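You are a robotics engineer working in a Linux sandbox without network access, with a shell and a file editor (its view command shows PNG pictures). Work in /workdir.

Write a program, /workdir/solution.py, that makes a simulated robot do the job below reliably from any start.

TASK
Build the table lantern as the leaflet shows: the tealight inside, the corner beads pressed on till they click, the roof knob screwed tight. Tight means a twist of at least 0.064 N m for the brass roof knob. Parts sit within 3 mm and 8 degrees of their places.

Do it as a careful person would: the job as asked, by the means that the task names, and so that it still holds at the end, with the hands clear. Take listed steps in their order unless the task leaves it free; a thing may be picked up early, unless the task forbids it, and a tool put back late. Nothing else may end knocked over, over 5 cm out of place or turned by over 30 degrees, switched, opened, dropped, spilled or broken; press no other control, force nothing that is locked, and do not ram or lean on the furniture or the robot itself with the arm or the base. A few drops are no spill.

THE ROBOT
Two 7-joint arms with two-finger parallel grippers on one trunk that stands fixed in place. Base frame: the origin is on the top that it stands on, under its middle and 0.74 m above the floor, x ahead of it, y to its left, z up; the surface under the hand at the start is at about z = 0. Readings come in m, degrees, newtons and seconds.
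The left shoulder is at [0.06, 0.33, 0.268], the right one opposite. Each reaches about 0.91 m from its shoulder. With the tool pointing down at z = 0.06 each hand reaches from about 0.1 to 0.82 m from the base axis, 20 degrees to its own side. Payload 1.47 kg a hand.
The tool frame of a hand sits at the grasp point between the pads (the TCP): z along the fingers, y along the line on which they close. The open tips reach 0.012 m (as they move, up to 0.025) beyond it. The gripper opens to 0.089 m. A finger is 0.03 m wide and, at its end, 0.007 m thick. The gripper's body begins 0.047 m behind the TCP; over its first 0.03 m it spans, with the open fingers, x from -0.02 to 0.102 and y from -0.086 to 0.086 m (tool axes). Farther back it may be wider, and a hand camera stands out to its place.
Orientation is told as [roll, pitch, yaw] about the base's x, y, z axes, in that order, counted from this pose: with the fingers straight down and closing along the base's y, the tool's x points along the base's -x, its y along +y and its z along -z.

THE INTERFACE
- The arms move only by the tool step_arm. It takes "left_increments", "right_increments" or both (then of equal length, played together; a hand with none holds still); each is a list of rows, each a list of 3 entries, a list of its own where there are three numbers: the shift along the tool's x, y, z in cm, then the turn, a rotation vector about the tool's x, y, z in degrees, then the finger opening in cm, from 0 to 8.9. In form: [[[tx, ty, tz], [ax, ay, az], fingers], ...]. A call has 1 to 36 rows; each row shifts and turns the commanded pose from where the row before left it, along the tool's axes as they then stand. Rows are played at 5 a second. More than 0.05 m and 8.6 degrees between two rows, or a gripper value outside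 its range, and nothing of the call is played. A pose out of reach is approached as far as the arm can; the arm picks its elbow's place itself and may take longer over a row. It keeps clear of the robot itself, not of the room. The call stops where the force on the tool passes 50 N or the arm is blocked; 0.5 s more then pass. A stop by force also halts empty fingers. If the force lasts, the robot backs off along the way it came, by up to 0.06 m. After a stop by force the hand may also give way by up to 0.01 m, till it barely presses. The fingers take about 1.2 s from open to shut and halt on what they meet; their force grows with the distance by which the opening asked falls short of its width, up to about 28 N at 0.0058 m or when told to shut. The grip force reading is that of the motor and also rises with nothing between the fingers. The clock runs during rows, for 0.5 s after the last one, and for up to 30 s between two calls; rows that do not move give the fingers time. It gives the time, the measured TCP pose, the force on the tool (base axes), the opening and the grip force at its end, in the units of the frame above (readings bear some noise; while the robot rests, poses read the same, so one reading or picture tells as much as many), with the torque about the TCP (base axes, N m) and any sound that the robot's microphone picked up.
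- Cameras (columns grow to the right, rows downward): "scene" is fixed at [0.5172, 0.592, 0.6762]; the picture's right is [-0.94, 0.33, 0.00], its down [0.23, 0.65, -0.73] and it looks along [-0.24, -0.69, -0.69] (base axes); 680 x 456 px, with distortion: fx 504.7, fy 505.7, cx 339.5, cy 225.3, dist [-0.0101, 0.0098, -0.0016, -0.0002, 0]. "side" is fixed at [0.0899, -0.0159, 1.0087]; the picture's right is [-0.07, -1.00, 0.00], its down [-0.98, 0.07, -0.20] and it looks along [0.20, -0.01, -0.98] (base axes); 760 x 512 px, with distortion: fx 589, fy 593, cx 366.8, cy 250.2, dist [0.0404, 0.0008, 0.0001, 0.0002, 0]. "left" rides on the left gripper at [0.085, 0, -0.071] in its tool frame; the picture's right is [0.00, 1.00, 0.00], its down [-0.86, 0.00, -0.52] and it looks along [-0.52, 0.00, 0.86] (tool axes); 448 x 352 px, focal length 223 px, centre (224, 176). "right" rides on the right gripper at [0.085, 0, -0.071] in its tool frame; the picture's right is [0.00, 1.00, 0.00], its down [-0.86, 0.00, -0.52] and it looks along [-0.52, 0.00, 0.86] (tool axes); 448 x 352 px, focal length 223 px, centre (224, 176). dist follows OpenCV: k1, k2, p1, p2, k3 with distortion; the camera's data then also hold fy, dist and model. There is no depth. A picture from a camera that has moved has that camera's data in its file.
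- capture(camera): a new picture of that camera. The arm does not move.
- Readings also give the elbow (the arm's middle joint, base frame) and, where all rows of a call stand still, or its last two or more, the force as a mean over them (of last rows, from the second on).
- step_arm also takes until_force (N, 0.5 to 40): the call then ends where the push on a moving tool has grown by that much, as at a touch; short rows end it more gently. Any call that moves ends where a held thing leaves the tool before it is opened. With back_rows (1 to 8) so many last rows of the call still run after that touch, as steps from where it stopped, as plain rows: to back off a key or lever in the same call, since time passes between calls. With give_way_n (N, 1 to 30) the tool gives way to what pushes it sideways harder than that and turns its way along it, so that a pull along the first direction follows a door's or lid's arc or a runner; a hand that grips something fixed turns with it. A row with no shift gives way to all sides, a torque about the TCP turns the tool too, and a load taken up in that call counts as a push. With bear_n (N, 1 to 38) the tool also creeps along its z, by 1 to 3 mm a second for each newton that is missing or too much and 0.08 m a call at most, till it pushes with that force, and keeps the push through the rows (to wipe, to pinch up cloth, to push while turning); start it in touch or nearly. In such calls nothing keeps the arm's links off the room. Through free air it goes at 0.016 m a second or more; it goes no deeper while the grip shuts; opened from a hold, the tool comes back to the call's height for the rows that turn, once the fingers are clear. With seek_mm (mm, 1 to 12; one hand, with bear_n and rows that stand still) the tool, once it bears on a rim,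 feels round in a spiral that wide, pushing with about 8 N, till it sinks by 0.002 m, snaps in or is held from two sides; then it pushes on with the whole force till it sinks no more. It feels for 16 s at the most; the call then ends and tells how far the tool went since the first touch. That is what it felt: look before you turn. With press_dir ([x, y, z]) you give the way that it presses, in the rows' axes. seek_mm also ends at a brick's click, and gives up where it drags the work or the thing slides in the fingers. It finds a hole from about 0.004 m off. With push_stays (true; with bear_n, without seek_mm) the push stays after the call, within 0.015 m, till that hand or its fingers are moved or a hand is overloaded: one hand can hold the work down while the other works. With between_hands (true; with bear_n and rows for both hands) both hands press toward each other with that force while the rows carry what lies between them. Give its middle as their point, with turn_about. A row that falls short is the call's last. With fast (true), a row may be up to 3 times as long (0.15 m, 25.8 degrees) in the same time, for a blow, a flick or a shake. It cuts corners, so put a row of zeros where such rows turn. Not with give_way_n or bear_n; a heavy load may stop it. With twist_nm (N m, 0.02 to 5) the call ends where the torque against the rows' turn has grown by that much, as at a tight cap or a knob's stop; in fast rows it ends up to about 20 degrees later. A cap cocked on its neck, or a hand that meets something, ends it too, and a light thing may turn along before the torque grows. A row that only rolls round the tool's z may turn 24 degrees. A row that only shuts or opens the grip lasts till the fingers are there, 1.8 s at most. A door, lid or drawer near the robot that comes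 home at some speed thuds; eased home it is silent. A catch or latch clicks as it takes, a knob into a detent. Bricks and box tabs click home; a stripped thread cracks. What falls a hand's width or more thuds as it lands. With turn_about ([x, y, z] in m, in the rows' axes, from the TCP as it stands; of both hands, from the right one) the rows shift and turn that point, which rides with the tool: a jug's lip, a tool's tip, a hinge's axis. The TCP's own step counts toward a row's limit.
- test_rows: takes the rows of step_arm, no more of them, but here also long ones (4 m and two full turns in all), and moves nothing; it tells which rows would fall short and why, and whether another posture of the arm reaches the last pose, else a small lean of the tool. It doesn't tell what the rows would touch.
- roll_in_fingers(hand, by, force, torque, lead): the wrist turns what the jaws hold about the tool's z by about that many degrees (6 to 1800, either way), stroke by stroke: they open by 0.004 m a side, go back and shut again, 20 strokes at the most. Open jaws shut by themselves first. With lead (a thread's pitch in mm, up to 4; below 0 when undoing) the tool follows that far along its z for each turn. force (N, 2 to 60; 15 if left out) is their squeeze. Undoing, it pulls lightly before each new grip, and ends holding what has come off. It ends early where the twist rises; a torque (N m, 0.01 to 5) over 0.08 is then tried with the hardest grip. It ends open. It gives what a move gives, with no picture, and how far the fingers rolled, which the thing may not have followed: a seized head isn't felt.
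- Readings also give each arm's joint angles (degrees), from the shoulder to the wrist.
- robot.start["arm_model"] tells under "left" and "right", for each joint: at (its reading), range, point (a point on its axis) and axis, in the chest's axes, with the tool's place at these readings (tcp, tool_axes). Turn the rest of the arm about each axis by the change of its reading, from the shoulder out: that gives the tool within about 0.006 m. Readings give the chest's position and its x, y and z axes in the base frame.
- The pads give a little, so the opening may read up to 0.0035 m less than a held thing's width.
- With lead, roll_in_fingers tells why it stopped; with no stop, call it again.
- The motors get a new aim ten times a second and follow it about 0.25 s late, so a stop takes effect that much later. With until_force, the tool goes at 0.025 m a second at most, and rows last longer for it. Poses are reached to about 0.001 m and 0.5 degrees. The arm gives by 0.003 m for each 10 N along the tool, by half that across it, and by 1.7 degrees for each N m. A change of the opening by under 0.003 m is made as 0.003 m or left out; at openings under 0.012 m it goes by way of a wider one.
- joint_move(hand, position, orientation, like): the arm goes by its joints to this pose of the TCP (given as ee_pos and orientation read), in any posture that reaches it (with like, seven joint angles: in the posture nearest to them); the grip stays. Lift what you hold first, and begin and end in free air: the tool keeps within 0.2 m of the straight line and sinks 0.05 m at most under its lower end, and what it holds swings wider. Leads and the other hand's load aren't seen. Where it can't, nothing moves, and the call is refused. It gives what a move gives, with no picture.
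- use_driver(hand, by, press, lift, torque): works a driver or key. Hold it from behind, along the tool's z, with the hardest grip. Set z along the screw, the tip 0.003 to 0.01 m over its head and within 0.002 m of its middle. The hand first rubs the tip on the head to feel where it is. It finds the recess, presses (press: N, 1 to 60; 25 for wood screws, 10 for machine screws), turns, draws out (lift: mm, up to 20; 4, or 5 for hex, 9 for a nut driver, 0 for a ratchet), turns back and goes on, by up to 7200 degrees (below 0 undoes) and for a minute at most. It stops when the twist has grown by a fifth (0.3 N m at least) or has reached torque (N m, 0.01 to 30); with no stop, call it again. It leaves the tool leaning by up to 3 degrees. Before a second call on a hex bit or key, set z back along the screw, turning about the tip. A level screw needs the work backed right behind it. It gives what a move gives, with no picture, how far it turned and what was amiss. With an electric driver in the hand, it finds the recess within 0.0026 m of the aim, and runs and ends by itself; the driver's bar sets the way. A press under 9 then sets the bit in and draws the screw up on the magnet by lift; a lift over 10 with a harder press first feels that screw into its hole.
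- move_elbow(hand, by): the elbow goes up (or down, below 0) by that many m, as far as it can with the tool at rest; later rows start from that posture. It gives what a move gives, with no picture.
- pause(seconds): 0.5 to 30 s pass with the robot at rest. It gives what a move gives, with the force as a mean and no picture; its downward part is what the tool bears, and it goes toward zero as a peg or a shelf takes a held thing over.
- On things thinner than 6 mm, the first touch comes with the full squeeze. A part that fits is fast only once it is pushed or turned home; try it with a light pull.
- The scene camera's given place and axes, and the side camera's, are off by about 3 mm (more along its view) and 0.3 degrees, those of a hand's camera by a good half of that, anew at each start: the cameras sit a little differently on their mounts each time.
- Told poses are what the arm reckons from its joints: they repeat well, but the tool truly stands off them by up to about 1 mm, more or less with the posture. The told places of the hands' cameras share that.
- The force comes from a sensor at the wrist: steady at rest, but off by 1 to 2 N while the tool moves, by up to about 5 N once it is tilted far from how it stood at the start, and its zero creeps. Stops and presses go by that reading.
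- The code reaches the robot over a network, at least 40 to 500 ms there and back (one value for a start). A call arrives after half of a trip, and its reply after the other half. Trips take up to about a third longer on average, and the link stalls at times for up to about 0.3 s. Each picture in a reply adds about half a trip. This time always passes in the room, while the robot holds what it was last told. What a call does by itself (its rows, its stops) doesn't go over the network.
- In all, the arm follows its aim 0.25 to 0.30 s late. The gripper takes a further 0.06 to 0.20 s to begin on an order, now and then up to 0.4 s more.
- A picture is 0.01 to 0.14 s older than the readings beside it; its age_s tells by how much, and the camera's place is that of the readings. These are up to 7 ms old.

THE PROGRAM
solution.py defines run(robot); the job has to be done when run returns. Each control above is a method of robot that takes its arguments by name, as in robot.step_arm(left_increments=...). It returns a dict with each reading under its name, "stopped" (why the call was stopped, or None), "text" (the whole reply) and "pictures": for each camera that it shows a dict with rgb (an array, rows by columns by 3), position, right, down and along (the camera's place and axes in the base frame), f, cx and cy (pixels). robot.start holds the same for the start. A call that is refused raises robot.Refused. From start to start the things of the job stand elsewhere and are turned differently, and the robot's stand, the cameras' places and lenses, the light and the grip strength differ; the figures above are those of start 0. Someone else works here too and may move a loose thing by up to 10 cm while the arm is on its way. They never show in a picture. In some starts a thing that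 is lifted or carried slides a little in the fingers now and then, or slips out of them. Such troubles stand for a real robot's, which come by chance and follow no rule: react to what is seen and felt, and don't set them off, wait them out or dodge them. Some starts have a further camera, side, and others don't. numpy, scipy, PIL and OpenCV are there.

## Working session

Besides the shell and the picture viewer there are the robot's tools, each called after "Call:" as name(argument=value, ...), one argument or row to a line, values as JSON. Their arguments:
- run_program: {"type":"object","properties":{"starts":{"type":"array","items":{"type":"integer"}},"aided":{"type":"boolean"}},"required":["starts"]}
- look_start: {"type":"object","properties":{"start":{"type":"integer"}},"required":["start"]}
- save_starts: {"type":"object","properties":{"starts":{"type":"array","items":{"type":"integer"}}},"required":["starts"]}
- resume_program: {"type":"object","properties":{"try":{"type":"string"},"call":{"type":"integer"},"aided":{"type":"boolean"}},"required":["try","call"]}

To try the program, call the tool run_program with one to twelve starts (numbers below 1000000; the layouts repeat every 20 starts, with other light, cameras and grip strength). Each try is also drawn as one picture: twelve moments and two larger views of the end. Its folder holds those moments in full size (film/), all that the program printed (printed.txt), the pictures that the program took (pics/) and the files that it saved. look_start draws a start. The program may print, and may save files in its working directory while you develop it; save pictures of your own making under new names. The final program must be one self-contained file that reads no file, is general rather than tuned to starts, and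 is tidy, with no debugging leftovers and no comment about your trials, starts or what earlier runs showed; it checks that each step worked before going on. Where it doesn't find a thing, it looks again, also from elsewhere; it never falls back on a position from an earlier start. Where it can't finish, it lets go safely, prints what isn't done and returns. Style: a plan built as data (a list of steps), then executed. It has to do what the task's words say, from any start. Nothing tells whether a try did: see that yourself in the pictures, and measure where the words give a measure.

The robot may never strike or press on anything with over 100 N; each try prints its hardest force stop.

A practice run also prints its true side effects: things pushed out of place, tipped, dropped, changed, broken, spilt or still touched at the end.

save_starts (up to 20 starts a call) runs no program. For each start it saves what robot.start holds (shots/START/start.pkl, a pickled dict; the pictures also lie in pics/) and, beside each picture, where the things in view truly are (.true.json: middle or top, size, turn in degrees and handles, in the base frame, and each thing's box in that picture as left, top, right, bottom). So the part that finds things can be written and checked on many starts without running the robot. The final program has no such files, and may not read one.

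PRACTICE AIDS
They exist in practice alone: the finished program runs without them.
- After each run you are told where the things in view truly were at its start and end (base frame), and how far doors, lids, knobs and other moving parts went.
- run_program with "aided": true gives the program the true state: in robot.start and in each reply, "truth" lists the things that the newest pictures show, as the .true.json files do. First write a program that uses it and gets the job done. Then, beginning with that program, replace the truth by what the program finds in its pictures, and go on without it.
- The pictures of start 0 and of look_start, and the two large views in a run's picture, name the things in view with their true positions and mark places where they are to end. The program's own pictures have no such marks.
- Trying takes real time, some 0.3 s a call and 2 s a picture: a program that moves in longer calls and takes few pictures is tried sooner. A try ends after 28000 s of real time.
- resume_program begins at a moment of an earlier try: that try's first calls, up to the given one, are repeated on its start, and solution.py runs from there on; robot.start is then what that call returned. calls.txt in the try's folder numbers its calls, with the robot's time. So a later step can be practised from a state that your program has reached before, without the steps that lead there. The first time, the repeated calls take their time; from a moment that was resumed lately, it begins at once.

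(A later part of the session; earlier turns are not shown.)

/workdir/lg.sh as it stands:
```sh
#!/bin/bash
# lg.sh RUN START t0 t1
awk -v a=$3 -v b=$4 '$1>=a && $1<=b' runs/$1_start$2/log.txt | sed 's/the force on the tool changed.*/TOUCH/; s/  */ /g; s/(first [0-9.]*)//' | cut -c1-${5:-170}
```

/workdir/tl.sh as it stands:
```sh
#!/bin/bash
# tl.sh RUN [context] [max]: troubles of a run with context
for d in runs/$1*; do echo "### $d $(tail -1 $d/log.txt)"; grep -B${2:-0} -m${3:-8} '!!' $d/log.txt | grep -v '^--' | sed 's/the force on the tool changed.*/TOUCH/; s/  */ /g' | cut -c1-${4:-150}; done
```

Call:
run_program(
  starts=[40,41,42,43,44,45,46,47,48,49,50,51],
  aided=true,
)

```text
start 40: the program ran to its end; ended at 702 s after 506 calls; force stops 0; side effects: lantern pane1 is still touched; picture: runs/027_start40/film.png
truly, at the start (base frame, m): lantern base middle [0.319, 0.032, 0.066], turned -86.0 degrees; brass tealight dish middle [0.204, -0.095, 0.007], turned -164.0 degrees; tealight middle [0.352, -0.096, 0.009], turned 9.0 degrees; grooved post middle [0.478, 0.272, 0.062], turned 95.0 degrees; grooved post middle [0.483, 0.219, 0.062], turned -175.0 degrees; grooved post middle [0.487, 0.165, 0.062], turned 95.0 degrees; grooved post middle [0.492, 0.111, 0.062], turned -175.0 degrees; red window panel middle [0.494, -0.157, 0.052], turned -90.0 degrees; yellow window panel middle [0.414, -0.273, 0.052], turned -90.0 degrees; green window panel middle [0.494, -0.273, 0.052], turned -90.0 degrees; blue window panel middle [0.414, -0.157, 0.052], turned -90.0 degrees; square frame middle [0.31, 0.222, 0.019], turned -84.0 degrees; copper roof middle [0.226, -0.233, 0.029], turned 30.0 degrees; white corner bead middle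 [0.499, 0.033, 0.008], turned 75.0 degrees; white corner bead middle [0.447, -0.049, 0.008], turned -39.0 degrees; white corner bead middle [0.189, 0.039, 0.008], turned 111.0 degrees
truly, at the end (base frame, m): lantern base middle [0.32, 0.03, 0.066], turned -86.0 degrees; brass tealight dish middle [0.32, 0.03, 0.021], turned -161.0 degrees; tealight middle [0.32, 0.03, 0.026], turned -17.0 degrees; grooved post middle [0.367, 0.083, 0.064], turned -176.0 degrees; grooved post middle [0.267, 0.077, 0.064], turned -88.0 degrees; grooved post middle [0.273, -0.023, 0.064], turned 94.0 degrees; grooved post middle [0.373, -0.017, 0.064], turned 93.0 degrees; red window panel middle [0.494, -0.157, 0.052], turned -90.0 degrees; yellow window panel middle [0.322, -0.02, 0.187], turned -175.0 degrees; green window panel middle [0.37, 0.033, 0.066], turned -86.0 degrees; blue window panel middle [0.317, 0.079, 0.066], turned 4.0 degrees; square frame middle [0.31, 0.222, 0.019], turned -84.0 degrees; copper roof middle [0.226, -0.233, 0.029], turned 30.0 degrees; white corner bead middle [0.499, 0.033, 0.008], turned 75.0 degrees; white corner bead middle [0.447, -0.049, 0.008], turned -39.0 degrees; white corner bead middle [0.189, 0.039, 0.008], turned 111.0 degrees
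t702 Not done: yellow panel between its posts; red panel between its posts; fram

start 41: the program ran to its end; ended at 1212 s after 619 calls; force stops 0; side effects: none; picture: runs/027_start41/film.png
truly, at the start (base frame, m): lantern base middle [0.331, 0.036, 0.066], turned -100.0 degrees; brass tealight dish middle [0.316, -0.155, 0.007], turned 72.0 degrees; tealight middle [0.089, -0.012, 0.009], turned 70.0 degrees; grooved post middle [0.474, 0.263, 0.062], turned 89.0 degrees; grooved post middle [0.474, 0.209, 0.062], turned 179.0 degrees; grooved post middle [0.473, 0.155, 0.062], turned 89.0 degrees; grooved post middle [0.473, 0.101, 0.062], turned 179.0 degrees; red window panel middle [0.494, -0.157, 0.052], turned -90.0 degrees; yellow window panel middle [0.414, -0.273, 0.052], turned -90.0 degrees; green window panel middle [0.494, -0.273, 0.052], turned -90.0 degrees; blue window panel middle [0.414, -0.157, 0.052], turned -90.0 degrees; square frame middle [0.296, 0.237, 0.019], turned -83.0 degrees; copper roof middle [0.255, -0.255, 0.029], turned 9.0 degrees; white corner bead middle [0.403, 0.203, 0.008], turned 38.0 degrees; white corner bead middle [0.272, -0.073, 0.008], turned -171.0 degrees; white corner bead middle [0.346, -0.097, 0.008], turned 172.0 degrees
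truly, at the end (base frame, m): lantern base middle [0.333, 0.036, 0.066], turned -102.0 degrees; brass tealight dish middle [0.333, 0.036, 0.021], turned 63.0 degrees; tealight middle [0.333, 0.036, 0.026], turned 59.0 degrees; grooved post middle [0.393, 0.075, 0.064], turned 169.0 degrees; grooved post middle [0.294, 0.095, 0.064], turned -101.0 degrees; grooved post middle [0.274, -0.004, 0.064], turned -12.0 degrees; grooved post middle [0.372, -0.024, 0.064], turned 79.0 degrees; red window panel middle [0.285, 0.046, 0.066], turned -101.0 degrees; yellow window panel middle [0.323, -0.014, 0.066], turned -12.0 degrees; green window panel middle [0.382, 0.026, 0.066], turned -102.0 degrees; blue window panel middle [0.343, 0.084, 0.066], turned -12.0 degrees; square frame middle [0.334, 0.036, 0.119], turned -102.0 degrees; copper roof middle [0.334, 0.036, 0.145], turned -12.0 degrees; white corner bead middle [0.392, 0.074, 0.131], turned 40.0 degrees; white corner bead middle [0.274, -0.003, 0.131], turned -123.0 degrees; white corner bead middle [0.294, 0.095, 0.131], turned -121.0 degrees
t1212 The lantern is built.

start 42: the program ran to its end; ended at 1132 s after 567 calls; force stops 0; side effects: none; picture: runs/027_start42/film.png
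truly, at the start (base frame, m): lantern base middle [0.344, -0.007, 0.066], turned -6.0 degrees; brass tealight dish middle [0.105, -0.195, 0.007], turned 109.0 degrees; tealight middle [0.337, -0.367, 0.009], turned -35.0 degrees; grooved post middle [0.479, 0.246, 0.062], turned 86.0 degrees; grooved post middle [0.475, 0.192, 0.062], turned 176.0 degrees; grooved post middle [0.472, 0.138, 0.062], turned 86.0 degrees; grooved post middle [0.468, 0.084, 0.062], turned 176.0 degrees; red window panel middle [0.494, -0.157, 0.052], turned -90.0 degrees; yellow window panel middle [0.414, -0.273, 0.052], turned -90.0 degrees; green window panel middle [0.494, -0.273, 0.052], turned -90.0 degrees; blue window panel middle [0.414, -0.157, 0.052], turned -90.0 degrees; square frame middle [0.207, 0.2, 0.019], turned -67.0 degrees; copper roof middle [0.629, -0.289, 0.029], turned -92.0 degrees; white corner bead middle [0.569, 0.34, 0.008], turned -61.0 degrees; white corner bead middle [0.481, -0.056, 0.008], turned -101.0 degrees; white corner bead middle [0.242, -0.131, 0.008], turned -113.0 degrees
truly, at the end (base frame, m): lantern base middle [0.345, -0.003, 0.066], turned -9.0 degrees; brass tealight dish middle [0.345, -0.003, 0.021], turned 39.0 degrees; tealight middle [0.345, -0.003, 0.026], turned -43.0 degrees; grooved post middle [0.402, 0.038, 0.064], turned 171.0 degrees; grooved post middle [0.303, 0.054, 0.064], turned -100.0 degrees; grooved post middle [0.288, -0.045, 0.064], turned -8.0 degrees; grooved post middle [0.387, -0.061, 0.064], turned 81.0 degrees; red window panel middle [0.295, 0.004, 0.066], turned 81.0 degrees; yellow window panel middle [0.337, -0.053, 0.066], turned 171.0 degrees; green window panel middle [0.394, -0.011, 0.066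], turned -99.0 degrees; blue window panel middle [0.353, 0.046, 0.066], turned -8.0 degrees; square frame middle [0.345, -0.003, 0.119], turned -99.0 degrees; copper roof middle [0.345, -0.004, 0.145], turned -10.0 degrees; white corner bead middle [0.387, -0.061, 0.131], turned -132.0 degrees; white corner bead middle [0.303, 0.054, 0.131], turned -80.0 degrees; white corner bead middle [0.402, 0.038, 0.131], turned -122.0 degrees
t1132 The lantern is built.

start 43: the program ran to its end; ended at 1158 s after 721 calls; force stops 0; side effects: lantern knob is still touched; picture: runs/027_start43/film.png
truly, at the start (base frame, m): lantern base middle [0.347, -0.103, 0.066], turned -91.0 degrees; brass tealight dish middle [0.21, -0.205, 0.007], turned -144.0 degrees; tealight middle [0.311, -0.247, 0.009], turned 57.0 degrees; grooved post middle [0.481, 0.18, 0.062], turned 84.0 degrees; grooved post middle [0.475, 0.126, 0.062], turned 174.0 degrees; grooved post middle [0.47, 0.072, 0.062], turned 84.0 degrees; grooved post middle [0.464, 0.018, 0.062], turned 174.0 degrees; red window panel middle [0.476, -0.3, 0.052], turned -90.0 degrees; yellow window panel middle [0.396, -0.415, 0.052], turned -90.0 degrees; green window panel middle [0.476, -0.416, 0.052], turned -90.0 degrees; blue window panel middle [0.397, -0.299, 0.052], turned -90.0 degrees; square frame middle [0.237, 0.081, 0.019], turned -63.0 degrees; copper roof middle [0.177, -0.458, 0.029], turned 5.0 degrees; white corner bead middle [0.502, -0.035, 0.008], turned 78.0 degrees; white corner bead middle [0.23, -0.064, 0.008], turned -104.0 degrees; white corner bead middle [0.594, -0.388, 0.008], turned -37.0 degrees
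truly, at the end (base frame, m): lantern base middle [0.352, -0.107, 0.066], turned -89.0 degrees; brass tealight dish middle [0.352, -0.107, 0.021], turned -81.0 degrees; tealight middle [0.352, -0.107, 0.026], turned 28.0 degrees; grooved post middle [0.401, -0.056, 0.064], turned -178.0 degrees; grooved post middle [0.301, -0.058, 0.064], turned -89.0 degrees; grooved post middle [0.403, -0.156, 0.064], turned 91.0 degrees; grooved post middle [0.303, -0.158, 0.064], turned 1.0 degrees; red window panel middle [0.301, -0.108, 0.066], turned 91.0 degrees; yellow window panel middle [0.353, -0.157, 0.066], turned 1.0 degrees; green window panel middle [0.402, -0.106, 0.066], turned -89.0 degrees; blue window panel middle [0.351, -0.057, 0.066], turned -179.0 degrees; square frame middle [0.352, -0.106, 0.119], turned -89.0 degrees; copper roof middle [0.353, -0.106, 0.145], turned 91.0 degrees; white corner bead middle [0.403, -0.156, 0.131], turned 53.0 degrees; white corner bead middle [0.301, -0.058, 0.131], turned -170.0 degrees; white corner bead middle [0.401, -0.056, 0.131], turned 25.0 degrees
t1158 Not done: knob screwed tight; hands clear

start 44: the program ran to its end; ended at 773 s after 413 calls; force stops 0; side effects: none; picture: runs/027_start44/film.png
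truly, at the start (base frame, m): lantern base middle [0.253, -0.306, 0.066], turned 95.0 degrees; brass tealight dish middle [0.446, -0.616, 0.007], turned -101.0 degrees; tealight middle [0.251, -0.502, 0.009], turned -35.0 degrees; grooved post middle [0.469, -0.004, 0.062], turned 92.0 degrees; grooved post middle [0.471, -0.058, 0.062], turned -178.0 degrees; grooved post middle [0.473, -0.112, 0.062], turned 92.0 degrees; grooved post middle [0.475, -0.166, 0.062], turned -178.0 degrees; red window panel middle [0.494, -0.397, 0.052], turned -88.0 degrees; yellow window panel middle [0.418, -0.516, 0.052], turned -88.0 degrees; green window panel middle [0.498, -0.513, 0.052], turned -88.0 degrees; blue window panel middle [0.414, -0.4, 0.052], turned -88.0 degrees; square frame middle [0.294, -0.054, 0.019], turned -103.0 degrees; copper roof middle [0.138, -0.507, 0.029], turned 83.0 degrees; white corner bead middle [0.431, -0.242, 0.008], turned -151.0 degrees; white corner bead middle [0.36, -0.47, 0.008], turned 142.0 degrees; white corner bead middle [0.387, -0.269, 0.008], turned -5.0 degrees
truly, at the end (base frame, m): lantern base middle [0.3, -0.276, 0.066], turned 94.0 degrees; brass tealight dish middle [0.301, -0.275, 0.021], turned -71.0 degrees; tealight middle [0.3, -0.276, 0.026], turned 59.0 degrees; grooved post middle [0.346, -0.222, 0.064], turned -177.0 degrees; grooved post middle [0.247, -0.229, 0.064], turned -85.0 degrees; grooved post middle [0.254, -0.329, 0.064], turned 5.0 degrees; grooved post middle [0.354, -0.322, 0.064], turned 94.0 degrees; red window panel middle [0.25, -0.279, 0.066], turned -86.0 degrees; yellow window panel middle [0.304, -0.325, 0.066], turned 4.0 degrees; green window panel middle [0.35, -0.272, 0.066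], turned -85.0 degrees; blue window panel middle [0.297, -0.226, 0.066], turned 4.0 degrees; square frame middle [0.301, -0.275, 0.119], turned -176.0 degrees; copper roof middle [0.138, -0.507, 0.029], turned 83.0 degrees; white corner bead middle [0.254, -0.329, 0.131], turned -178.0 degrees; white corner bead middle [0.247, -0.229, 0.131], turned 160.0 degrees; white corner bead middle [0.387, -0.269, 0.008], turned -5.0 degrees
t772 Not done: bead 4 pressed on till it clicks; roof onto the frame; knob screw

start 45: the program ran to its end; ended at 1153 s after 576 calls; force stops 0; side effects: none; picture: runs/027_start45/film.png
truly, at the start (base frame, m): lantern base middle [0.359, 0.003, 0.066], turned -77.0 degrees; brass tealight dish middle [0.184, -0.058, 0.007], turned 141.0 degrees; tealight middle [0.481, 0.035, 0.009], turned -103.0 degrees; grooved post middle [0.463, 0.299, 0.062], turned 94.0 degrees; grooved post middle [0.467, 0.245, 0.062], turned -176.0 degrees; grooved post middle [0.471, 0.191, 0.062], turned 94.0 degrees; grooved post middle [0.474, 0.137, 0.062], turned -176.0 degrees; red window panel middle [0.474, -0.182, 0.052], turned -86.0 degrees; yellow window panel middle [0.403, -0.303, 0.052], turned -86.0 degrees; green window panel middle [0.483, -0.297, 0.052], turned -86.0 degrees; blue window panel middle [0.394, -0.188, 0.052], turned -86.0 degrees; square frame middle [0.33, 0.223, 0.019], turned -77.0 degrees; copper roof middle [0.221, -0.333, 0.029], turned -120.0 degrees; white corner bead middle [0.308, 0.34, 0.008], turned 159.0 degrees; white corner bead middle [0.496, -0.032, 0.008], turned -86.0 degrees; white corner bead middle [0.173, 0.186, 0.008], turned -51.0 degrees
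truly, at the end (base frame, m): lantern base middle [0.332, 0.059, 0.066], turned -76.0 degrees; brass tealight dish middle [0.332, 0.059, 0.021], turned 154.0 degrees; tealight middle [0.333, 0.059, 0.026], turned -61.0 degrees; grooved post middle [0.394, 0.022, 0.064], turned 104.0 degrees; grooved post middle [0.272, 0.095, 0.064], turned -77.0 degrees; grooved post middle [0.296, -0.002, 0.064], turned 14.0 degrees; grooved post middle [0.369, 0.12, 0.064], turned -166.0 degrees; red window panel middle [0.284, 0.046, 0.066], turned 104.0 degrees; yellow window panel middle [0.345, 0.01, 0.066], turned -166.0 degrees; green window panel middle [0.381, 0.071, 0.066], turned -76.0 degrees; blue window panel middle [0.32, 0.107, 0.066], turned 14.0 degrees; square frame middle [0.333, 0.059, 0.119], turned -76.0 degrees; copper roof middle [0.333, 0.059, 0.145], turned -76.0 degrees; white corner bead middle [0.296, -0.002, 0.131], turned 82.0 degrees; white corner bead middle [0.369, 0.12, 0.131], turned -98.0 degrees; white corner bead middle [0.393, 0.023, 0.131], turned -39.0 degrees
t1153 The lantern is built.

start 46: the program ran to its end; ended at 991 s after 511 calls; force stops 0; side effects: none; picture: runs/027_start46/film.png
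truly, at the start (base frame, m): lantern base middle [0.347, 0.01, 0.066], turned -90.0 degrees; brass tealight dish middle [0.289, -0.122, 0.007], turned 71.0 degrees; tealight middle [0.499, 0.001, 0.009], turned -69.0 degrees; grooved post middle [0.476, 0.275, 0.062], turned 89.0 degrees; grooved post middle [0.475, 0.221, 0.062], turned 179.0 degrees; grooved post middle [0.475, 0.167, 0.062], turned 89.0 degrees; grooved post middle [0.474, 0.113, 0.062], turned 179.0 degrees; red window panel middle [0.494, -0.157, 0.052], turned -90.0 degrees; yellow window panel middle [0.414, -0.273, 0.052], turned -90.0 degrees; green window panel middle [0.494, -0.273, 0.052], turned -90.0 degrees; blue window panel middle [0.414, -0.157, 0.052], turned -90.0 degrees; square frame middle [0.194, 0.196, 0.019], turned -123.0 degrees; copper roof middle [0.222, -0.327, 0.029], turned -44.0 degrees; white corner bead middle [0.367, -0.119, 0.008], turned 101.0 degrees; white corner bead middle [0.447, -0.061, 0.008], turned 6.0 degrees; white corner bead middle [0.147, -0.053, 0.008], turned -157.0 degrees
truly, at the end (base frame, m): lantern base middle [0.349, 0.011, 0.066], turned -91.0 degrees; brass tealight dish middle [0.349, 0.011, 0.021], turned 42.0 degrees; tealight middle [0.349, 0.012, 0.026], turned -130.0 degrees; grooved post middle [0.4, 0.06, 0.064], turned 179.0 degrees; grooved post middle [0.3, 0.061, 0.064], turned -91.0 degrees; grooved post middle [0.299, -0.039, 0.064], turned -2.0 degrees; grooved post middle [0.399, -0.04, 0.064], turned 89.0 degrees; red window panel middle [0.3, 0.011, 0.066], turned 90.0 degrees; yellow window panel middle [0.349, -0.039, 0.066], turned -1.0 degrees; green window panel middle [0.399, 0.01, 0.066], turned -91.0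 degrees; blue window panel middle [0.35, 0.061, 0.066], turned 0.0 degrees; square frame middle [0.35, 0.011, 0.119], turned -91.0 degrees; copper roof middle [0.35, 0.011, 0.145], turned -1.0 degrees; white corner bead middle [0.299, -0.039, 0.131], turned 142.0 degrees; white corner bead middle [0.399, -0.04, 0.131], turned 8.0 degrees; white corner bead middle [0.4, 0.06, 0.131], turned -157.0 degrees
t991 The lantern is built.

start 47: the program ran to its end; ended at 1100 s after 556 calls; force stops 0; side effects: none; picture: runs/027_start47/film.png
truly, at the start (base frame, m): lantern base middle [0.35, 0.041, 0.066], turned -92.0 degrees; brass tealight dish middle [0.322, -0.075, 0.007], turned 163.0 degrees; tealight middle [0.221, -0.043, 0.009], turned -161.0 degrees; grooved post middle [0.445, 0.323, 0.062], turned 95.0 degrees; grooved post middle [0.451, 0.27, 0.062], turned -175.0 degrees; grooved post middle [0.456, 0.216, 0.062], turned 95.0 degrees; grooved post middle [0.461, 0.162, 0.062], turned -175.0 degrees; red window panel middle [0.494, -0.157, 0.052], turned -90.0 degrees; yellow window panel middle [0.414, -0.273, 0.052], turned -90.0 degrees; green window panel middle [0.494, -0.273, 0.052], turned -90.0 degrees; blue window panel middle [0.414, -0.157, 0.052], turned -90.0 degrees; square frame middle [0.319, 0.216, 0.019], turned -86.0 degrees; copper roof middle [0.292, -0.311, 0.029], turned -114.0 degrees; white corner bead middle [0.173, 0.143, 0.008], turned -147.0 degrees; white corner bead middle [0.502, 0.025, 0.008], turned 17.0 degrees; white corner bead middle [0.459, -0.017, 0.008], turned -37.0 degrees
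truly, at the end (base frame, m): lantern base middle [0.349, 0.04, 0.066], turned -94.0 degrees; brass tealight dish middle [0.349, 0.04, 0.021], turned -171.0 degrees; tealight middle [0.349, 0.04, 0.026], turned -166.0 degrees; grooved post middle [0.395, -0.014, 0.064], turned 86.0 degrees; grooved post middle [0.303, 0.094, 0.064], turned -94.0 degrees; grooved post middle [0.295, -0.006, 0.064], turned -5.0 degrees; grooved post middle [0.403, 0.086, 0.064], turned 176.0 degrees; red window panel middle [0.3, 0.044, 0.066], turned 85.0 degrees; yellow window panel middle [0.346, -0.01, 0.066], turned 176.0 degrees; green window panel middle [0.399, 0.036, 0.066], turned -95.0 degrees; blue window panel middle [0.353, 0.089, 0.066], turned -4.0 degrees; square frame middle [0.349, 0.04, 0.119], turned -94.0 degrees; copper roof middle [0.35, 0.041, 0.145], turned -5.0 degrees; white corner bead middle [0.403, 0.086, 0.131], turned -178.0 degrees; white corner bead middle [0.295, -0.006, 0.131], turned 11.0 degrees; white corner bead middle [0.395, -0.014, 0.131], turned 20.0 degrees
t1100 The lantern is built.

start 48: the program ran to its end; ended at 928 s after 458 calls; force stops 0; side effects: none; picture: runs/027_start48/film.png
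truly, at the start (base frame, m): lantern base middle [0.387, -0.193, 0.066], turned 91.0 degrees; brass tealight dish middle [0.219, -0.165, 0.007], turned -31.0 degrees; tealight middle [0.348, -0.441, 0.009], turned -6.0 degrees; grooved post middle [0.474, 0.099, 0.062], turned 88.0 degrees; grooved post middle [0.472, 0.045, 0.062], turned 178.0 degrees; grooved post middle [0.471, -0.009, 0.062], turned 88.0 degrees; grooved post middle [0.469, -0.063, 0.062], turned 178.0 degrees; red window panel middle [0.494, -0.357, 0.052], turned -90.0 degrees; yellow window panel middle [0.415, -0.473, 0.052], turned -90.0 degrees; green window panel middle [0.494, -0.473, 0.052], turned -90.0 degrees; blue window panel middle [0.415, -0.357, 0.052], turned -90.0 degrees; square frame middle [0.261, -0.012, 0.019], turned -89.0 degrees; copper roof middle [0.162, -0.486, 0.029], turned -77.0 degrees; white corner bead middle [0.261, -0.354, 0.008], turned -65.0 degrees; white corner bead middle [0.489, -0.2, 0.008], turned -74.0 degrees; white corner bead middle [0.376, 0.052, 0.008], turned 148.0 degrees
truly, at the end (base frame, m): lantern base middle [0.394, -0.2, 0.066], turned 84.0 degrees; brass tealight dish middle [0.394, -0.2, 0.021], turned -68.0 degrees; tealight middle [0.394, -0.2, 0.026], turned 48.0 degrees; grooved post middle [0.449, -0.156, 0.064], turned 173.0 degrees; grooved post middle [0.35, -0.145, 0.064], turned -96.0 degrees; grooved post middle [0.339, -0.244, 0.064], turned -7.0 degrees; grooved post middle [0.438, -0.255, 0.064], turned 83.0 degrees; red window panel middle [0.345, -0.195, 0.066], turned -96.0 degrees; yellow window panel middle [0.389, -0.25, 0.066], turned -6.0 degrees; green window panel middle [0.443, -0.206, 0.066],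 turned -96.0 degrees; blue window panel middle [0.4, -0.15, 0.066], turned -6.0 degrees; square frame middle [0.394, -0.2, 0.119], turned -97.0 degrees; copper roof middle [0.162, -0.486, 0.029], turned -77.0 degrees; white corner bead middle [0.35, -0.145, 0.131], turned -30.0 degrees; white corner bead middle [0.489, -0.2, 0.008], turned -74.0 degrees; white corner bead middle [0.449, -0.156, 0.131], turned 109.0 degrees
t928 Not done: bead 4 pressed on till it clicks; roof onto the frame; knob screw

start 49: the program ran to its end; ended at 1147 s after 574 calls; force stops 0; side effects: none; picture: runs/027_start49/film.png
truly, at the start (base frame, m): lantern base middle [0.232, -0.019, 0.066], turned 80.0 degrees; brass tealight dish middle [0.183, -0.314, 0.007], turned -14.0 degrees; tealight middle [0.091, -0.157, 0.009], turned 148.0 degrees; grooved post middle [0.384, 0.232, 0.062], turned 96.0 degrees; grooved post middle [0.39, 0.178, 0.062], turned -174.0 degrees; grooved post middle [0.395, 0.125, 0.062], turned 96.0 degrees; grooved post middle [0.401, 0.071, 0.062], turned -174.0 degrees; red window panel middle [0.45, -0.232, 0.052], turned -91.0 degrees; yellow window panel middle [0.367, -0.346, 0.052], turned -91.0 degrees; green window panel middle [0.447, -0.348, 0.052], turned -91.0 degrees; blue window panel middle [0.37, -0.23, 0.052], turned -91.0 degrees; square frame middle [0.206, 0.178, 0.019], turned -60.0 degrees; copper roof middle [0.247, -0.43, 0.029], turned 56.0 degrees; white corner bead middle [0.247, -0.144, 0.008], turned -67.0 degrees; white corner bead middle [0.551, -0.318, 0.008], turned 173.0 degrees; white corner bead middle [0.28, -0.199, 0.008], turned -102.0 degrees
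truly, at the end (base frame, m): lantern base middle [0.243, -0.017, 0.066], turned 79.0 degrees; brass tealight dish middle [0.243, -0.017, 0.021], turned 93.0 degrees; tealight middle [0.244, -0.017, 0.026], turned 47.0 degrees; grooved post middle [0.283, -0.075, 0.064], turned 79.0 degrees; grooved post middle [0.302, 0.023, 0.064], turned 169.0 degrees; grooved post middle [0.185, -0.056, 0.064], turned -11.0 degrees; grooved post middle [0.203, 0.042, 0.064], turned -101.0 degrees; red window panel middle [0.194, -0.007, 0.066], turned -100.0 degrees; yellow window panel middle [0.234, -0.066, 0.066], turned -11.0 degrees; green window panel middle [0.292, -0.026, 0.066], turned -101.0 degrees; blue window panel middle [0.252, 0.032, 0.066], turned -11.0 degrees; square frame middle [0.243, -0.016, 0.119], turned -101.0 degrees; copper roof middle [0.243, -0.016, 0.145], turned 169.0 degrees; white corner bead middle [0.283, -0.075, 0.131], turned -34.0 degrees; white corner bead middle [0.203, 0.042, 0.131], turned -113.0 degrees; white corner bead middle [0.301, 0.023, 0.131], turned -77.0 degrees
t1147 The lantern is built.

start 50: the program ran to its end; ended at 1155 s after 516 calls; force stops 0; side effects: none; picture: runs/027_start50/film.png
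truly, at the start (base frame, m): lantern base middle [0.343, -0.02, 0.066], turned -89.0 degrees; brass tealight dish middle [0.336, -0.163, 0.007], turned -169.0 degrees; tealight middle [0.141, -0.084, 0.009], turned 52.0 degrees; grooved post middle [0.465, 0.299, 0.062], turned 98.0 degrees; grooved post middle [0.472, 0.245, 0.062], turned -172.0 degrees; grooved post middle [0.479, 0.192, 0.062], turned 98.0 degrees; grooved post middle [0.486, 0.138, 0.062], turned -172.0 degrees; red window panel middle [0.487, -0.174, 0.052], turned -89.0 degrees; yellow window panel middle [0.408, -0.291, 0.052], turned -89.0 degrees; green window panel middle [0.488, -0.29, 0.052], turned -89.0 degrees; blue window panel middle [0.407, -0.175, 0.052], turned -89.0 degrees; square frame middle [0.256, 0.218, 0.019], turned -59.0 degrees; copper roof middle [0.201, -0.263, 0.029], turned 168.0 degrees; white corner bead middle [0.469, -0.033, 0.008], turned 52.0 degrees; white corner bead middle [0.232, -0.108, 0.008], turned 0.0 degrees; white corner bead middle [0.55, -0.282, 0.008], turned 72.0 degrees
truly, at the end (base frame, m): lantern base middle [0.353, -0.015, 0.066], turned -92.0 degrees; brass tealight dish middle [0.353, -0.015, 0.021], turned 131.0 degrees; tealight middle [0.353, -0.014, 0.026], turned -40.0 degrees; grooved post middle [0.305, 0.037, 0.064], turned -92.0 degrees; grooved post middle [0.405, 0.033, 0.064], turned 178.0 degrees; grooved post middle [0.302, -0.063, 0.064], turned -2.0 degrees; grooved post middle [0.402, -0.067, 0.064], turned 88.0 degrees; red window panel middle [0.304, -0.014, 0.066], turned 88.0 degrees; yellow window panel middle [0.352, -0.065, 0.066], turned 178.0 degrees; green window panel middle [0.404, -0.017, 0.066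], turned -92.0 degrees; blue window panel middle [0.355, 0.035, 0.066], turned -2.0 degrees; square frame middle [0.354, -0.015, 0.119], turned -92.0 degrees; copper roof middle [0.354, -0.014, 0.145], turned 178.0 degrees; white corner bead middle [0.401, -0.067, 0.131], turned 98.0 degrees; white corner bead middle [0.405, 0.033, 0.131], turned -31.0 degrees; white corner bead middle [0.305, 0.037, 0.131], turned 100.0 degrees
t1154 The lantern is built.

start 51: the program ran to its end; ended at 926 s after 515 calls; force stops 0; side effects: none; picture: runs/027_start51/film.png
truly, at the start (base frame, m): lantern base middle [0.233, 0.014, 0.066], turned -99.0 degrees; brass tealight dish middle [0.33, -0.287, 0.007], turned 52.0 degrees; tealight middle [0.406, -0.027, 0.009], turned -29.0 degrees; grooved post middle [0.476, 0.285, 0.062], turned 91.0 degrees; grooved post middle [0.477, 0.231, 0.062], turned -179.0 degrees; grooved post middle [0.478, 0.177, 0.062], turned 91.0 degrees; grooved post middle [0.479, 0.123, 0.062], turned -179.0 degrees; red window panel middle [0.494, -0.157, 0.052], turned -90.0 degrees; yellow window panel middle [0.414, -0.273, 0.052], turned -90.0 degrees; green window panel middle [0.494, -0.273, 0.052], turned -90.0 degrees; blue window panel middle [0.414, -0.157, 0.052], turned -90.0 degrees; square frame middle [0.262, 0.207, 0.019], turned -61.0 degrees; copper roof middle [0.215, -0.226, 0.029], turned 80.0 degrees; white corner bead middle [0.382, 0.238, 0.008], turned -40.0 degrees; white corner bead middle [0.302, -0.163, 0.008], turned 56.0 degrees; white corner bead middle [0.58, -0.262, 0.008], turned -111.0 degrees
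truly, at the end (base frame, m): lantern base middle [0.164, 0.01, 0.066], turned -97.0 degrees; brass tealight dish middle [0.164, 0.011, 0.021], turned 159.0 degrees; tealight middle [0.165, 0.011, 0.026], turned -6.0 degrees; grooved post middle [0.22, 0.054, 0.064], turned 174.0 degrees; grooved post middle [0.12, 0.066, 0.064], turned -97.0 degrees; grooved post middle [0.108, -0.033, 0.064], turned -6.0 degrees; grooved post middle [0.208, -0.046, 0.064], turned 82.0 degrees; red window panel middle [0.115, 0.017, 0.066], turned 83.0 degrees; yellow window panel middle [0.159, -0.039, 0.066], turned -7.0 degrees; green window panel middle [0.214, 0.004, 0.066], turned -97.0 degrees; blue window panel middle [0.169, 0.06, 0.066], turned 173.0 degrees; square frame middle [0.164, 0.011, 0.119], turned -97.0 degrees; copper roof middle [0.215, -0.226, 0.029], turned 80.0 degrees; white corner bead middle [0.108, -0.033, 0.131], turned -152.0 degrees; white corner bead middle [0.22, 0.054, 0.131], turned 76.0 degrees; white corner bead middle [0.12, 0.066, 0.131], turned -30.0 degrees
t926 Not done: bead 4 pressed on till it clicks; roof onto the frame; knob screw
```

```bash
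cd /workdir && ./tl.sh 027 0 14
```

```text
### runs/027_start40   702 real 970 s
 502 !! yellow panel between its posts: the yellow panel does not go in
 541 !! yellow panel between its posts: the yellow panel does not go in
 581 !! yellow panel between its posts: the yellow panel does not go in
 620 !! yellow panel between its posts: the yellow panel does not go in
 660 !! yellow panel between its posts: the yellow panel does not go in
 702 !! yellow panel between its posts: the yellow panel does not go in
 702 !! Not done: yellow panel between its posts; red panel between its posts; frame onto the rods; bead 1 pressed on till it clicks; bead 2 pressed o
### runs/027_start41  1212 real 1835 s
 682 !! bead 3 pressed on till it clicks: the bead is not where it was
 723 !! bead 3 pressed on till it clicks: the bead is not where it was
 764 !! bead 3 pressed on till it clicks: the bead is not where it was
 805 !! bead 3 pressed on till it clicks: the bead is not where it was
 894 !! bead 4 pressed on till it clicks: the bead is not where it was
 1212 !! The lantern is built.
### runs/027_start42  1132 real 1924 s
 826 !! roof onto the frame: the arm fell short
 887 !! knob screwed tight: the arm fell short
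 1132 !! The lantern is built.
### runs/027_start43  1158 real 1694 s
 567 !! frame onto the rods: stopped in row 1 (right hand): the held thing left the tool; the commanded pose is now the measured one
 902 !! knob screwed tight: stopped in row 1 (right hand): the held thing left the tool; the commanded pose is now the measured one
 988 !! knob screwed tight: the knob does not go in
 1031 !! knob screwed tight: the knob does not go in
 1073 !! knob screwed tight: the knob does not go in
 1115 !! knob screwed tight: the knob does not go in
 1158 !! knob screwed tight: the knob does not go in
 1158 !! Not done: knob screwed tight; hands clear
### runs/027_start44   772 real 1008 s
 81 !! dish into the base: the base is not where it was
 772 !! bead 4 pressed on till it clicks: the bead is out of reach
 772 !! Not done: bead 4 pressed on till it clicks; roof onto the frame; knob screwed tight; hands clear
### runs/027_start45  1153 real 1860 s
 145 !! dish into the base: the base is not where it was
 802 !! bead 3 pressed on till it clicks: the arm fell short
 1153 !! The lantern is built.
### runs/027_start46   991 real 1651 s
 991 !! The lantern is built.
### runs/027_start47  1100 real 1829 s
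 135 !! tealight into the dish: the tealight is not where it was
 1100 !! The lantern is built.
### runs/027_start48   928 real 1196 s
 509 !! green panel between its posts: stopped in row 1 (right hand): TOUCH
 898 !! bead 4 pressed on till it clicks: the arm fell short
 920 !! bead 4 pressed on till it clicks: stopped in row 1 (right hand): TOUCH
 928 !! bead 4 pressed on till it clicks: the bead is out of reach
 928 !! Not done: bead 4 pressed on till it clicks; roof onto the frame; knob screwed tight; hands clear
### runs/027_start49  1147 real 1874 s
 1147 !! The lantern is built.
### runs/027_start50  1154 real 1815 s
 1154 !! The lantern is built.
### runs/027_start51   926 real 1155 s
 83 !! dish into the base: the base is not where it was
 160 !! dish into the base: stopped in row 5 (right hand): the held thing left the tool; the commanded pose is now the measured one
 828 !! bead 3 pressed on till it clicks: the bead is not where it was
 926 !! bead 4 pressed on till it clicks: the bead is out of reach
 926 !! Not done: bead 4 pressed on till it clicks; roof onto the frame; knob screwed tight; hands clear
```

```bash
cd /workdir && ./lg.sh 027 40 215 505 | grep -v 'look' | head -90
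```

```text
 222 held [-0.35 -0.03 0.3 0.16 1.53 -0.12] share 0.76  
 222 lantern [318.79 32.41 0.35 -0.04 0.03 4.3 ] share 0.99  
 222 host shift [ 0. 0. -0.] 0.9877300613496932
 224 lower 117.7 off [ 0.25 -0.28] F [-0.5, 0.5, 0.4] () stop
 227 held [-0.01 0.42 0.17 0.08 -0.36 0.08] share 0.85  
 227 lantern [318.89 32.35 0.28 -0.07 0.01 4.33] share 0.92  
 227 host shift [0. 0. 0.] 0.9242424242424242
 235 lower -0.8 off [ 0.91 -0.78] F [0.2, 0.2, 0.4] () stop
 238 == post 2 onto its rod
 245 part post [ 3.23 -0.44 -89.92] share 0.89  
 249 part post [0.12 0.05 0.35] share 0.94  
 257 part post [-0.53 -0.11 -0.04] share 0.87  
 265 held [-0.11 -0.3 1.34 0.14 0.67 -0.06] share 0.83  
 265 lantern [318.26 32.22 0.4 0.09 0.12 3.98] share 0.88  
 265 host shift [0. 0. 0.] 0.8841607565011821
 273 lower -1.7 off [-0.91 -1.08] F [0.1, 0.5, 0.4] () stop
 277 == post 3 onto its rod
 284 part post [ 2.57 -0.43 177.44] share 0.90  
 287 part post [-0.16 -0.14 1.8 ] share 0.86  
 295 part post [ 0.51 -0.25 -89.03] share 0.70  
 307 held [-0.17 1.09 0.8 0.29 1.54 0.03] share 0.72  
 307 lantern [317.64 31.89 -0.09 -0. -0.01 4.47] share 0.93  
 307 host shift [0. 0. 0.] 0.9257294429708223
 315 lower -0.7 off [ 0.6 -0.13] F [-0.3, 0.1, 0.4] () stop
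 319 == post 4 onto its rod
 328 part post [ 2.44 0.21 -89.77] share 0.91  
 332 part post [ 0.09 0.59 -0.73] share 0.85  
 340 part post [ 1.32 -0.35 1.35] share 0.73  
 348 held [-0.3 -0.32 0.69 -0.36 2.43 0.06] share 0.79  
 348 lantern [318.15 30.57 0.24 -0.05 0.06 4.94] share 0.86  
 350 held [-0.01 0.27 -1.02 0.26 -2.62 0.07] share 0.70  
 350 lantern [318.25 30.37 0.44 -0.07 0.07 5. ] share 0.87  
 351 held [-0.17 -0.29 0.93 -0.09 1.74 0.04] share 0.79  
 351 lantern [318.03 30.91 0.12 -0.06 0.09 5.08] share 0.84  
 351 host shift [0. 0. 0.] 0.843501326259947
 354 lower 117.2 off [ 0.17 -0.31] F [-0.4, 0.3, 0.4] () stop
 356 held [-0.1 -0.2 -0.86 -0.1 -2.4 0.12] share 0.75  
 356 lantern [318.31 30.95 0.14 -0.05 0.03 4.93] share 0.86  
 358 held [-0.3 0.1 0.88 -0.09 1.54 0.04] share 0.80  
 358 lantern [318.09 30.83 0.06 -0.09 0.11 5.01] share 0.83  
 358 host shift [ 0. 0. -0.] 0.8315789473684211
 366 lower -0.9 off [ 1.41 -1.81] F [-0.1, 0.2, 0.2] () stop
 370 == blue panel between its posts
 376 part blue panel [2.74 1.81 0.63] share 0.98  
 382 part blue panel [-0.74 0.02 -0.42] share 0.89  
 391 held [ 0.02 0.1 -0.05 0.17 -1.06 -0. ] share 0.80  
 391 lantern [320.66 30.47 -0.63 0. 0.03 4.2 ] share 0.88  
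 391 host shift [-0.15 -0.05 0.01] 0.80625
 398 lower 1.2 off [-0.17 -0.49] F [-0.2, 0.6, 0.2] () stop
 402 == green panel between its posts
 417 part green panel [ 0.03 1.16 -0.44] share 0.95  
 423 part green panel [-0.07 0.26 0.08] share 0.84  
 433 held [ 0.08 0.34 0.31 -0.03 -0.23 0.32] share 0.93  
 433 lantern [320.79 29.33 -0.21 -0.01 0.08 4.07] share 0.92  
 433 host shift [ 0.02 0.13 -0. ] 0.8698630136986302
 440 lower -0.2 off [ 0.2 -0.34] F [-0.3, -0.2, 1.0] () stop
 444 == yellow panel between its posts
 450 part yellow panel [-0.38 -0.16 0.23] share 1.00  
 456 part yellow panel [-0.4 -0.15 0.2 ] share 0.95  
 465 held [ 0.07 -0.22 -0.51 -0.02 -0.08 0.12] share 0.86  
 465 lantern [320.71 30.03 0.18 0.05 -0.06 4.3 ] share 0.86  
 465 host shift [-0.21 -0.11 -0. ] 0.9583333333333334
 468 lower 96.0 off [0.55 0.47] F [0.2, 0.1, 0.2] () stop
 471 held [ 0.04 -0.18 0.2 0.01 -0.52 -0.05] share 0.96  
 471 lantern [320.79 30.09 0.15 0.03 -0.08 4.27] share 0.87  
 471 host shift [-0.06 -0.1 -0. ] 0.9375
 474 lower 95.7 off [ 0.75 -0.29] F [0.3, 0.1, 0.2] () stop
 476 held [-0.14 -0.04 0.35 -0.12 -1.57 0.02] share 0.96  
 476 lantern [320.62 30.03 -0.12 0.01 -0.05 4.23] share 0.94  
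 476 host shift [-0.06 -0.14 0. ] 0.9513888888888888
 479 lower 95.3 off [0.09 0.49] F [0.2, 0.3, 0.1] () stop
 481 held [ 0.02 0.03 -0.09 0.16 -0.75 0.1 ] share 0.92  
 481 lantern [320.59 30.07 -0.19 0.01 -0.03 4.32] share 0.93  
 481 host shift [-0.22 -0.17 0. ] 0.9461538461538461
 484 lower 95.6 off [0.15 0.11] F [0.2, 0.1, 0.2] () stop
 487 held [ 0.39 -0.11 -0.39 -0.06 -0.29 -0.01] share 0.89  
 487 lantern [320.73 30.26 -0.21 0.03 -0.03 4.25] share 0.96  
 487 host shift [-0.13 -0.1 -0. ] 0.9703703703703703
 490 lower 95.8 off [0.13 0.35] F [0.2, 0.2, 0.1] () stop
 492 held [-0.08 0.28 0.05 0.07 -0.38 0.1 ] share 0.92  
 492 lantern [320.48 29.82 -0.16 0.04 0.02 4.3 ] share 0.94  
 492 host shift [-0.13 -0.1 0. ] 0.9565217391304348
 495 lower 95.5 off [ 0.22 -0.01] F [0.1, 0.0, 0.4] () stop
 497 held [ 0.19 -0.14 -0.1 0.1 -0.94 -0.09] share 0.88  
 497 lantern [321.17 29.92 -0.06 0.01 -0.21 4.3 ] share 0.90  
 497 host shift [-0.02 -0.15 0. ] 0.9285714285714286
 500 lower 95.1 off [0.31 0.08] F [0.4, -0.1, 0.3] () stop
 502 !! yellow panel between its posts: the yellow panel does not go in
 503 == yellow panel between its posts
 505 held [-0. 0.19 -0.41 -0.06 -1.45 0.06] share 0.88  
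```

View /workdir/runs/027_start40/film.png

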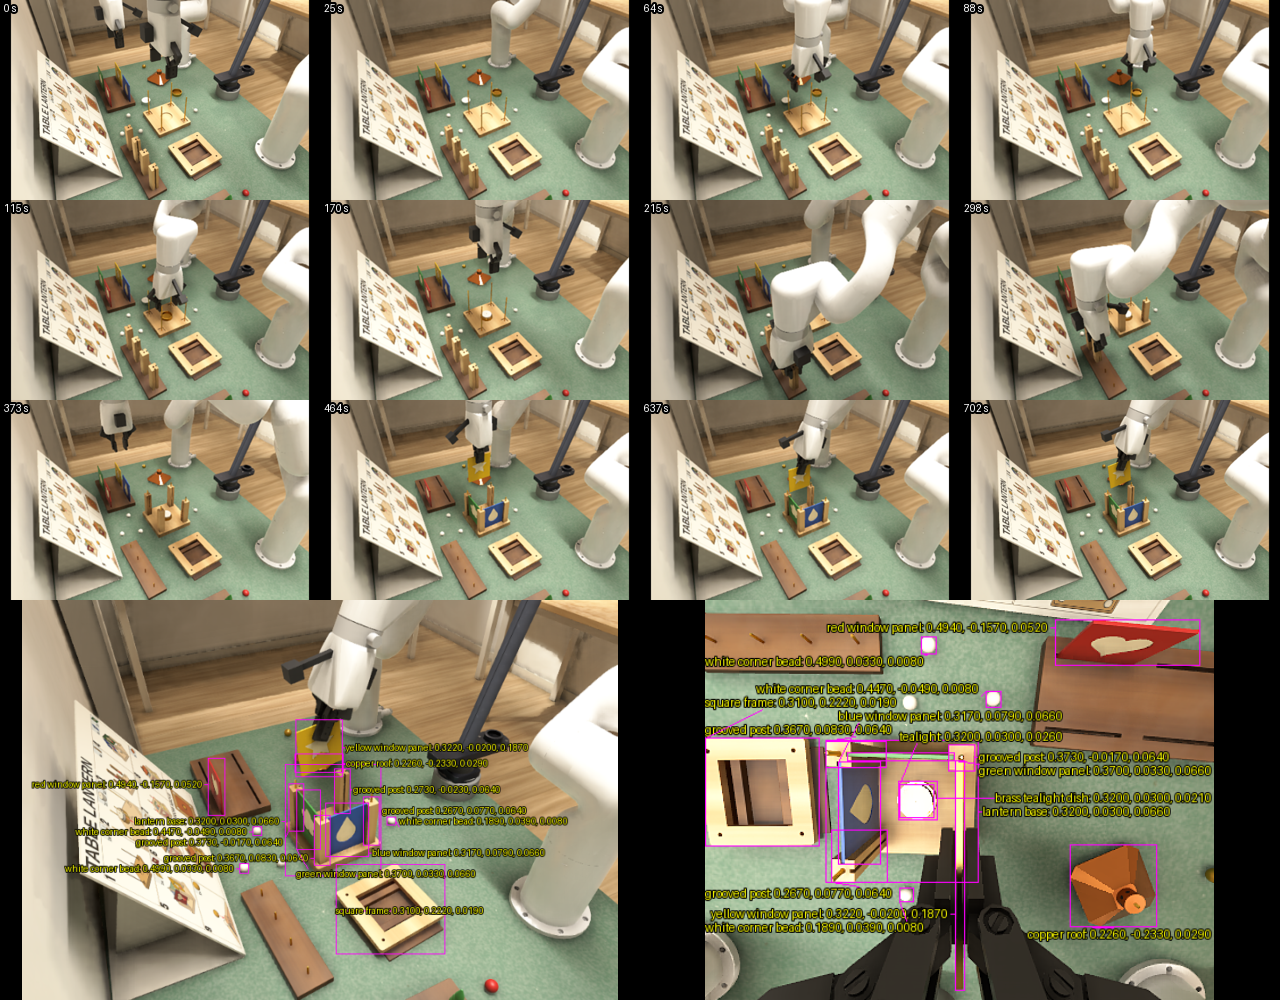

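```bash
cd /workdir && ./lg.sh 027 43 555 640 | head -40; echo; ./lg.sh 027 43 880 990 | head -70
```

```text
 557 look 57 r [215. 126. 140.] yaw -154 tilt 0 q7 49/45 elb 550 w 44.0
 557 part frame [0.08 1.02 0.1 ] share 1.00  
 563 look 58 r [214. 126. 40.] yaw -153 tilt 0 q7 56/45 elb 522 w 44.0
 563 part frame [-0.23 -0.13 0. ] share 0.99  
 567 text stopped in row 1 (right hand): the held thing left the tool; the commanded pose is now the measured one
 567 !! frame onto the rods: stopped in row 1 (right hand): the held thing left the tool; the commanded pose is now the measured one
 582 look 59 r [238. 80. 308.] yaw -54 tilt 0 q7 -62/-60 elb 565 w 88.9
 588 look 60 r [238. 80. 308.] yaw -173 tilt 0 q7 57/60 elb 564 w 88.9
 588 find frame [[237.0, 82.0, 27.0]]
 588 == frame onto the rods
 596 look 61 r [214. 129. 141.] yaw -153 tilt 0 q7 50/45 elb 548 w 44.0
 596 part frame [-0.33 0.2 -0.04] share 0.93  
 603 look 62 r [214. 129. 41.] yaw -153 tilt 0 q7 58/45 elb 520 w 44.0
 603 part frame [-0.4 -0.22 0.07] share 0.99  
 615 look 63 r [350. -53. 180.] yaw -179 tilt 0 q7 40/43 elb 565 w 24.0
 615 held [-0.02 0.25 0.09 0.02 0.13 -0.02] share 0.94  
 615 lantern [ 352.69 -105.68 0.32 -0.04 -0.26 0.75] share 0.95  
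 615 host shift [0. 0. 0.] 0.9536082474226805
 619 lower -0.5 off [0.1 1.03] F [0.2, -0.3, 1.4] () stop
 622 look 64 r [351. -53. 185.] yaw -179 tilt 0 q7 39/43 elb 565 w 44.0
 622 == bead 1 pressed on till it clicks
 633 look 65 r [ 600. -388. 127.] yaw -180 tilt 0 q7 -8/-6 elb 525 w 31.9
 633 part bead [-5.64 0.21 0. ] share 1.00  
 639 look 66 r [ 594. -389. 26.] yaw 180 tilt 0 q7 -10/-6 elb 497 w 31.9
 639 part bead [ 0.25 -0.03 0. ] share 0.71  

 881 look 92 r [ 350. -110. 226.] yaw -118 tilt 10 q7 -28/-24 elb 562 w 44.0
 881 == knob screwed tight
 892 look 93 r [ 267. -494. 127.] yaw 120 tilt 0 q7 19/21 elb 540 w 35.6
 892 part knob [-3.41 1.67 0. ] share 1.00  
 898 look 94 r [ 264. -493. 26.] yaw 120 tilt 0 q7 19/21 elb 566 w 35.6
 898 part knob [-0.26 0.03 0. ] share 0.93  
 902 text stopped in row 1 (right hand): the held thing left the tool; the commanded pose is now the measured one
 902 !! knob screwed tight: stopped in row 1 (right hand): the held thing left the tool; the commanded pose is now the measured one
 916 look 95 r [ 264. -493. 308.] yaw -158 tilt 0 q7 -50/-60 elb 511 w 88.4
 922 look 96 r [ 264. -493. 308.] yaw 81 tilt 0 q7 52/60 elb 514 w 88.4
 922 find knob [[286.0, -459.0, 0.0]]
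 922 == knob screwed tight
 933 look 97 r [ 287. -458. 127.] yaw 180 tilt 0 q7 -26/-29 elb 537 w 36.1
 933 part knob [-1.28 0.21 0. ] share 0.96  
 938 look 98 r [ 285. -459. 27.] yaw 180 tilt 0 q7 -27/-30 elb 565 w 36.1
 938 part knob [-0.72 0.32 0. ] share 0.75  
 950 look 99 r [ 353. -106. 223.] yaw -119 tilt 0 q7 -32/-24 elb 558 w 19.6
 950 held [-0.03 0.63 0.1 -0. 0. -0. ] share 0.75  
 950 lantern [ 352.39 -106.99 0.27 -0.2 0.07 1.25] share 0.93  
 950 host shift [-0.16 0.22 0.02] 0.9067796610169492
 953 lower 3.1 off [-0.07 0.35] F [0.9, -0.1, 0.8] () stop
 956 look 100 r [ 352. -106. 224.] yaw -119 tilt 0 q7 -32/-24 elb 558 w 19.6
 956 held [ 0.02 0.16 -0.75 -0. 0. -0. ] share 0.86  
 956 lantern [ 352.49 -107.21 0.46 -0.24 0.04 1.25] share 0.95  
 956 host shift [-0.2 0.17 0.02] 0.9067796610169492
 959 lower 3.7 off [-0.29 0.14] F [0.2, -0.2, 0.7] () stop
 961 look 101 r [ 354. -105. 223.] yaw -119 tilt 0 q7 -32/-24 elb 558 w 19.6
 961 held [ 0.03 0.13 -0.14 -0. 0. -0. ] share 0.89  
 961 lantern [ 352.42 -107.24 0.18 -0.21 0.06 1.27] share 0.91  
 961 host shift [-0.17 0.14 0.01] 0.911504424778761
 964 lower 4.0 off [0.35 0.16] F [0.1, -0.3, 0.4] () stop
 967 look 102 r [ 352. -106. 222.] yaw -119 tilt 0 q7 -32/-24 elb 558 w 19.6
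 967 held [ 0.02 -0.2 -0.1 0. 0. -0. ] share 0.75  
 967 lantern [ 352.35 -107.04 0.37 -0.22 0.06 1.22] share 0.95  
 967 host shift [-0.13 0.19 0.02] 0.923728813559322
 970 lower 3.7 off [0.85 0.41] F [0.7, 0.1, 0.9] () stop
 972 look 103 r [ 353. -105. 222.] yaw -119 tilt 0 q7 -32/-24 elb 559 w 19.6
 972 held [ 0.02 0.27 -0.26 0. 0. -0. ] share 0.86  
 972 lantern [ 352.57 -107.03 0.26 -0.2 0.06 1.25] share 0.91  
 972 host shift [-0.25 0.18 0.02] 0.9137931034482759
 975 lower 3.8 off [-0.05 -0.11] F [-0.4, -0.2, 0.7] () stop
 978 look 104 r [ 353. -106. 222.] yaw -119 tilt 0 q7 -32/-24 elb 559 w 19.6
 978 held [ 0.02 0.12 -0.03 -0. 0. -0. ] share 0.74  
 978 lantern [ 352.57 -107.21 0.34 -0.21 0.06 1.24] share 0.91  
 978 host shift [-0.23 0.19 0.02] 0.9145299145299145
 981 lower 3.7 off [ 0.22 -0.6 ] F [-0.2, -0.2, 0.6] () stop
 983 look 105 r [ 352. -105. 222.] yaw -119 tilt 0 q7 -32/-23 elb 559 w 19.6
 983 held [ 0.03 -0.09 -0.32 -0. -0. -0. ] share 0.82  
 983 lantern [ 352.62 -107.02 0.32 -0.16 0.04 1.23] share 0.94  
 983 host shift [-0.21 0.18 0.02] 0.9487179487179487
 986 lower 4.1 off [0.45 0.3 ] F [0.2, -0.4, 0.8] () stop
 988 !! knob screwed tight: the knob does not go in
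 990 == knob screwed tight
```

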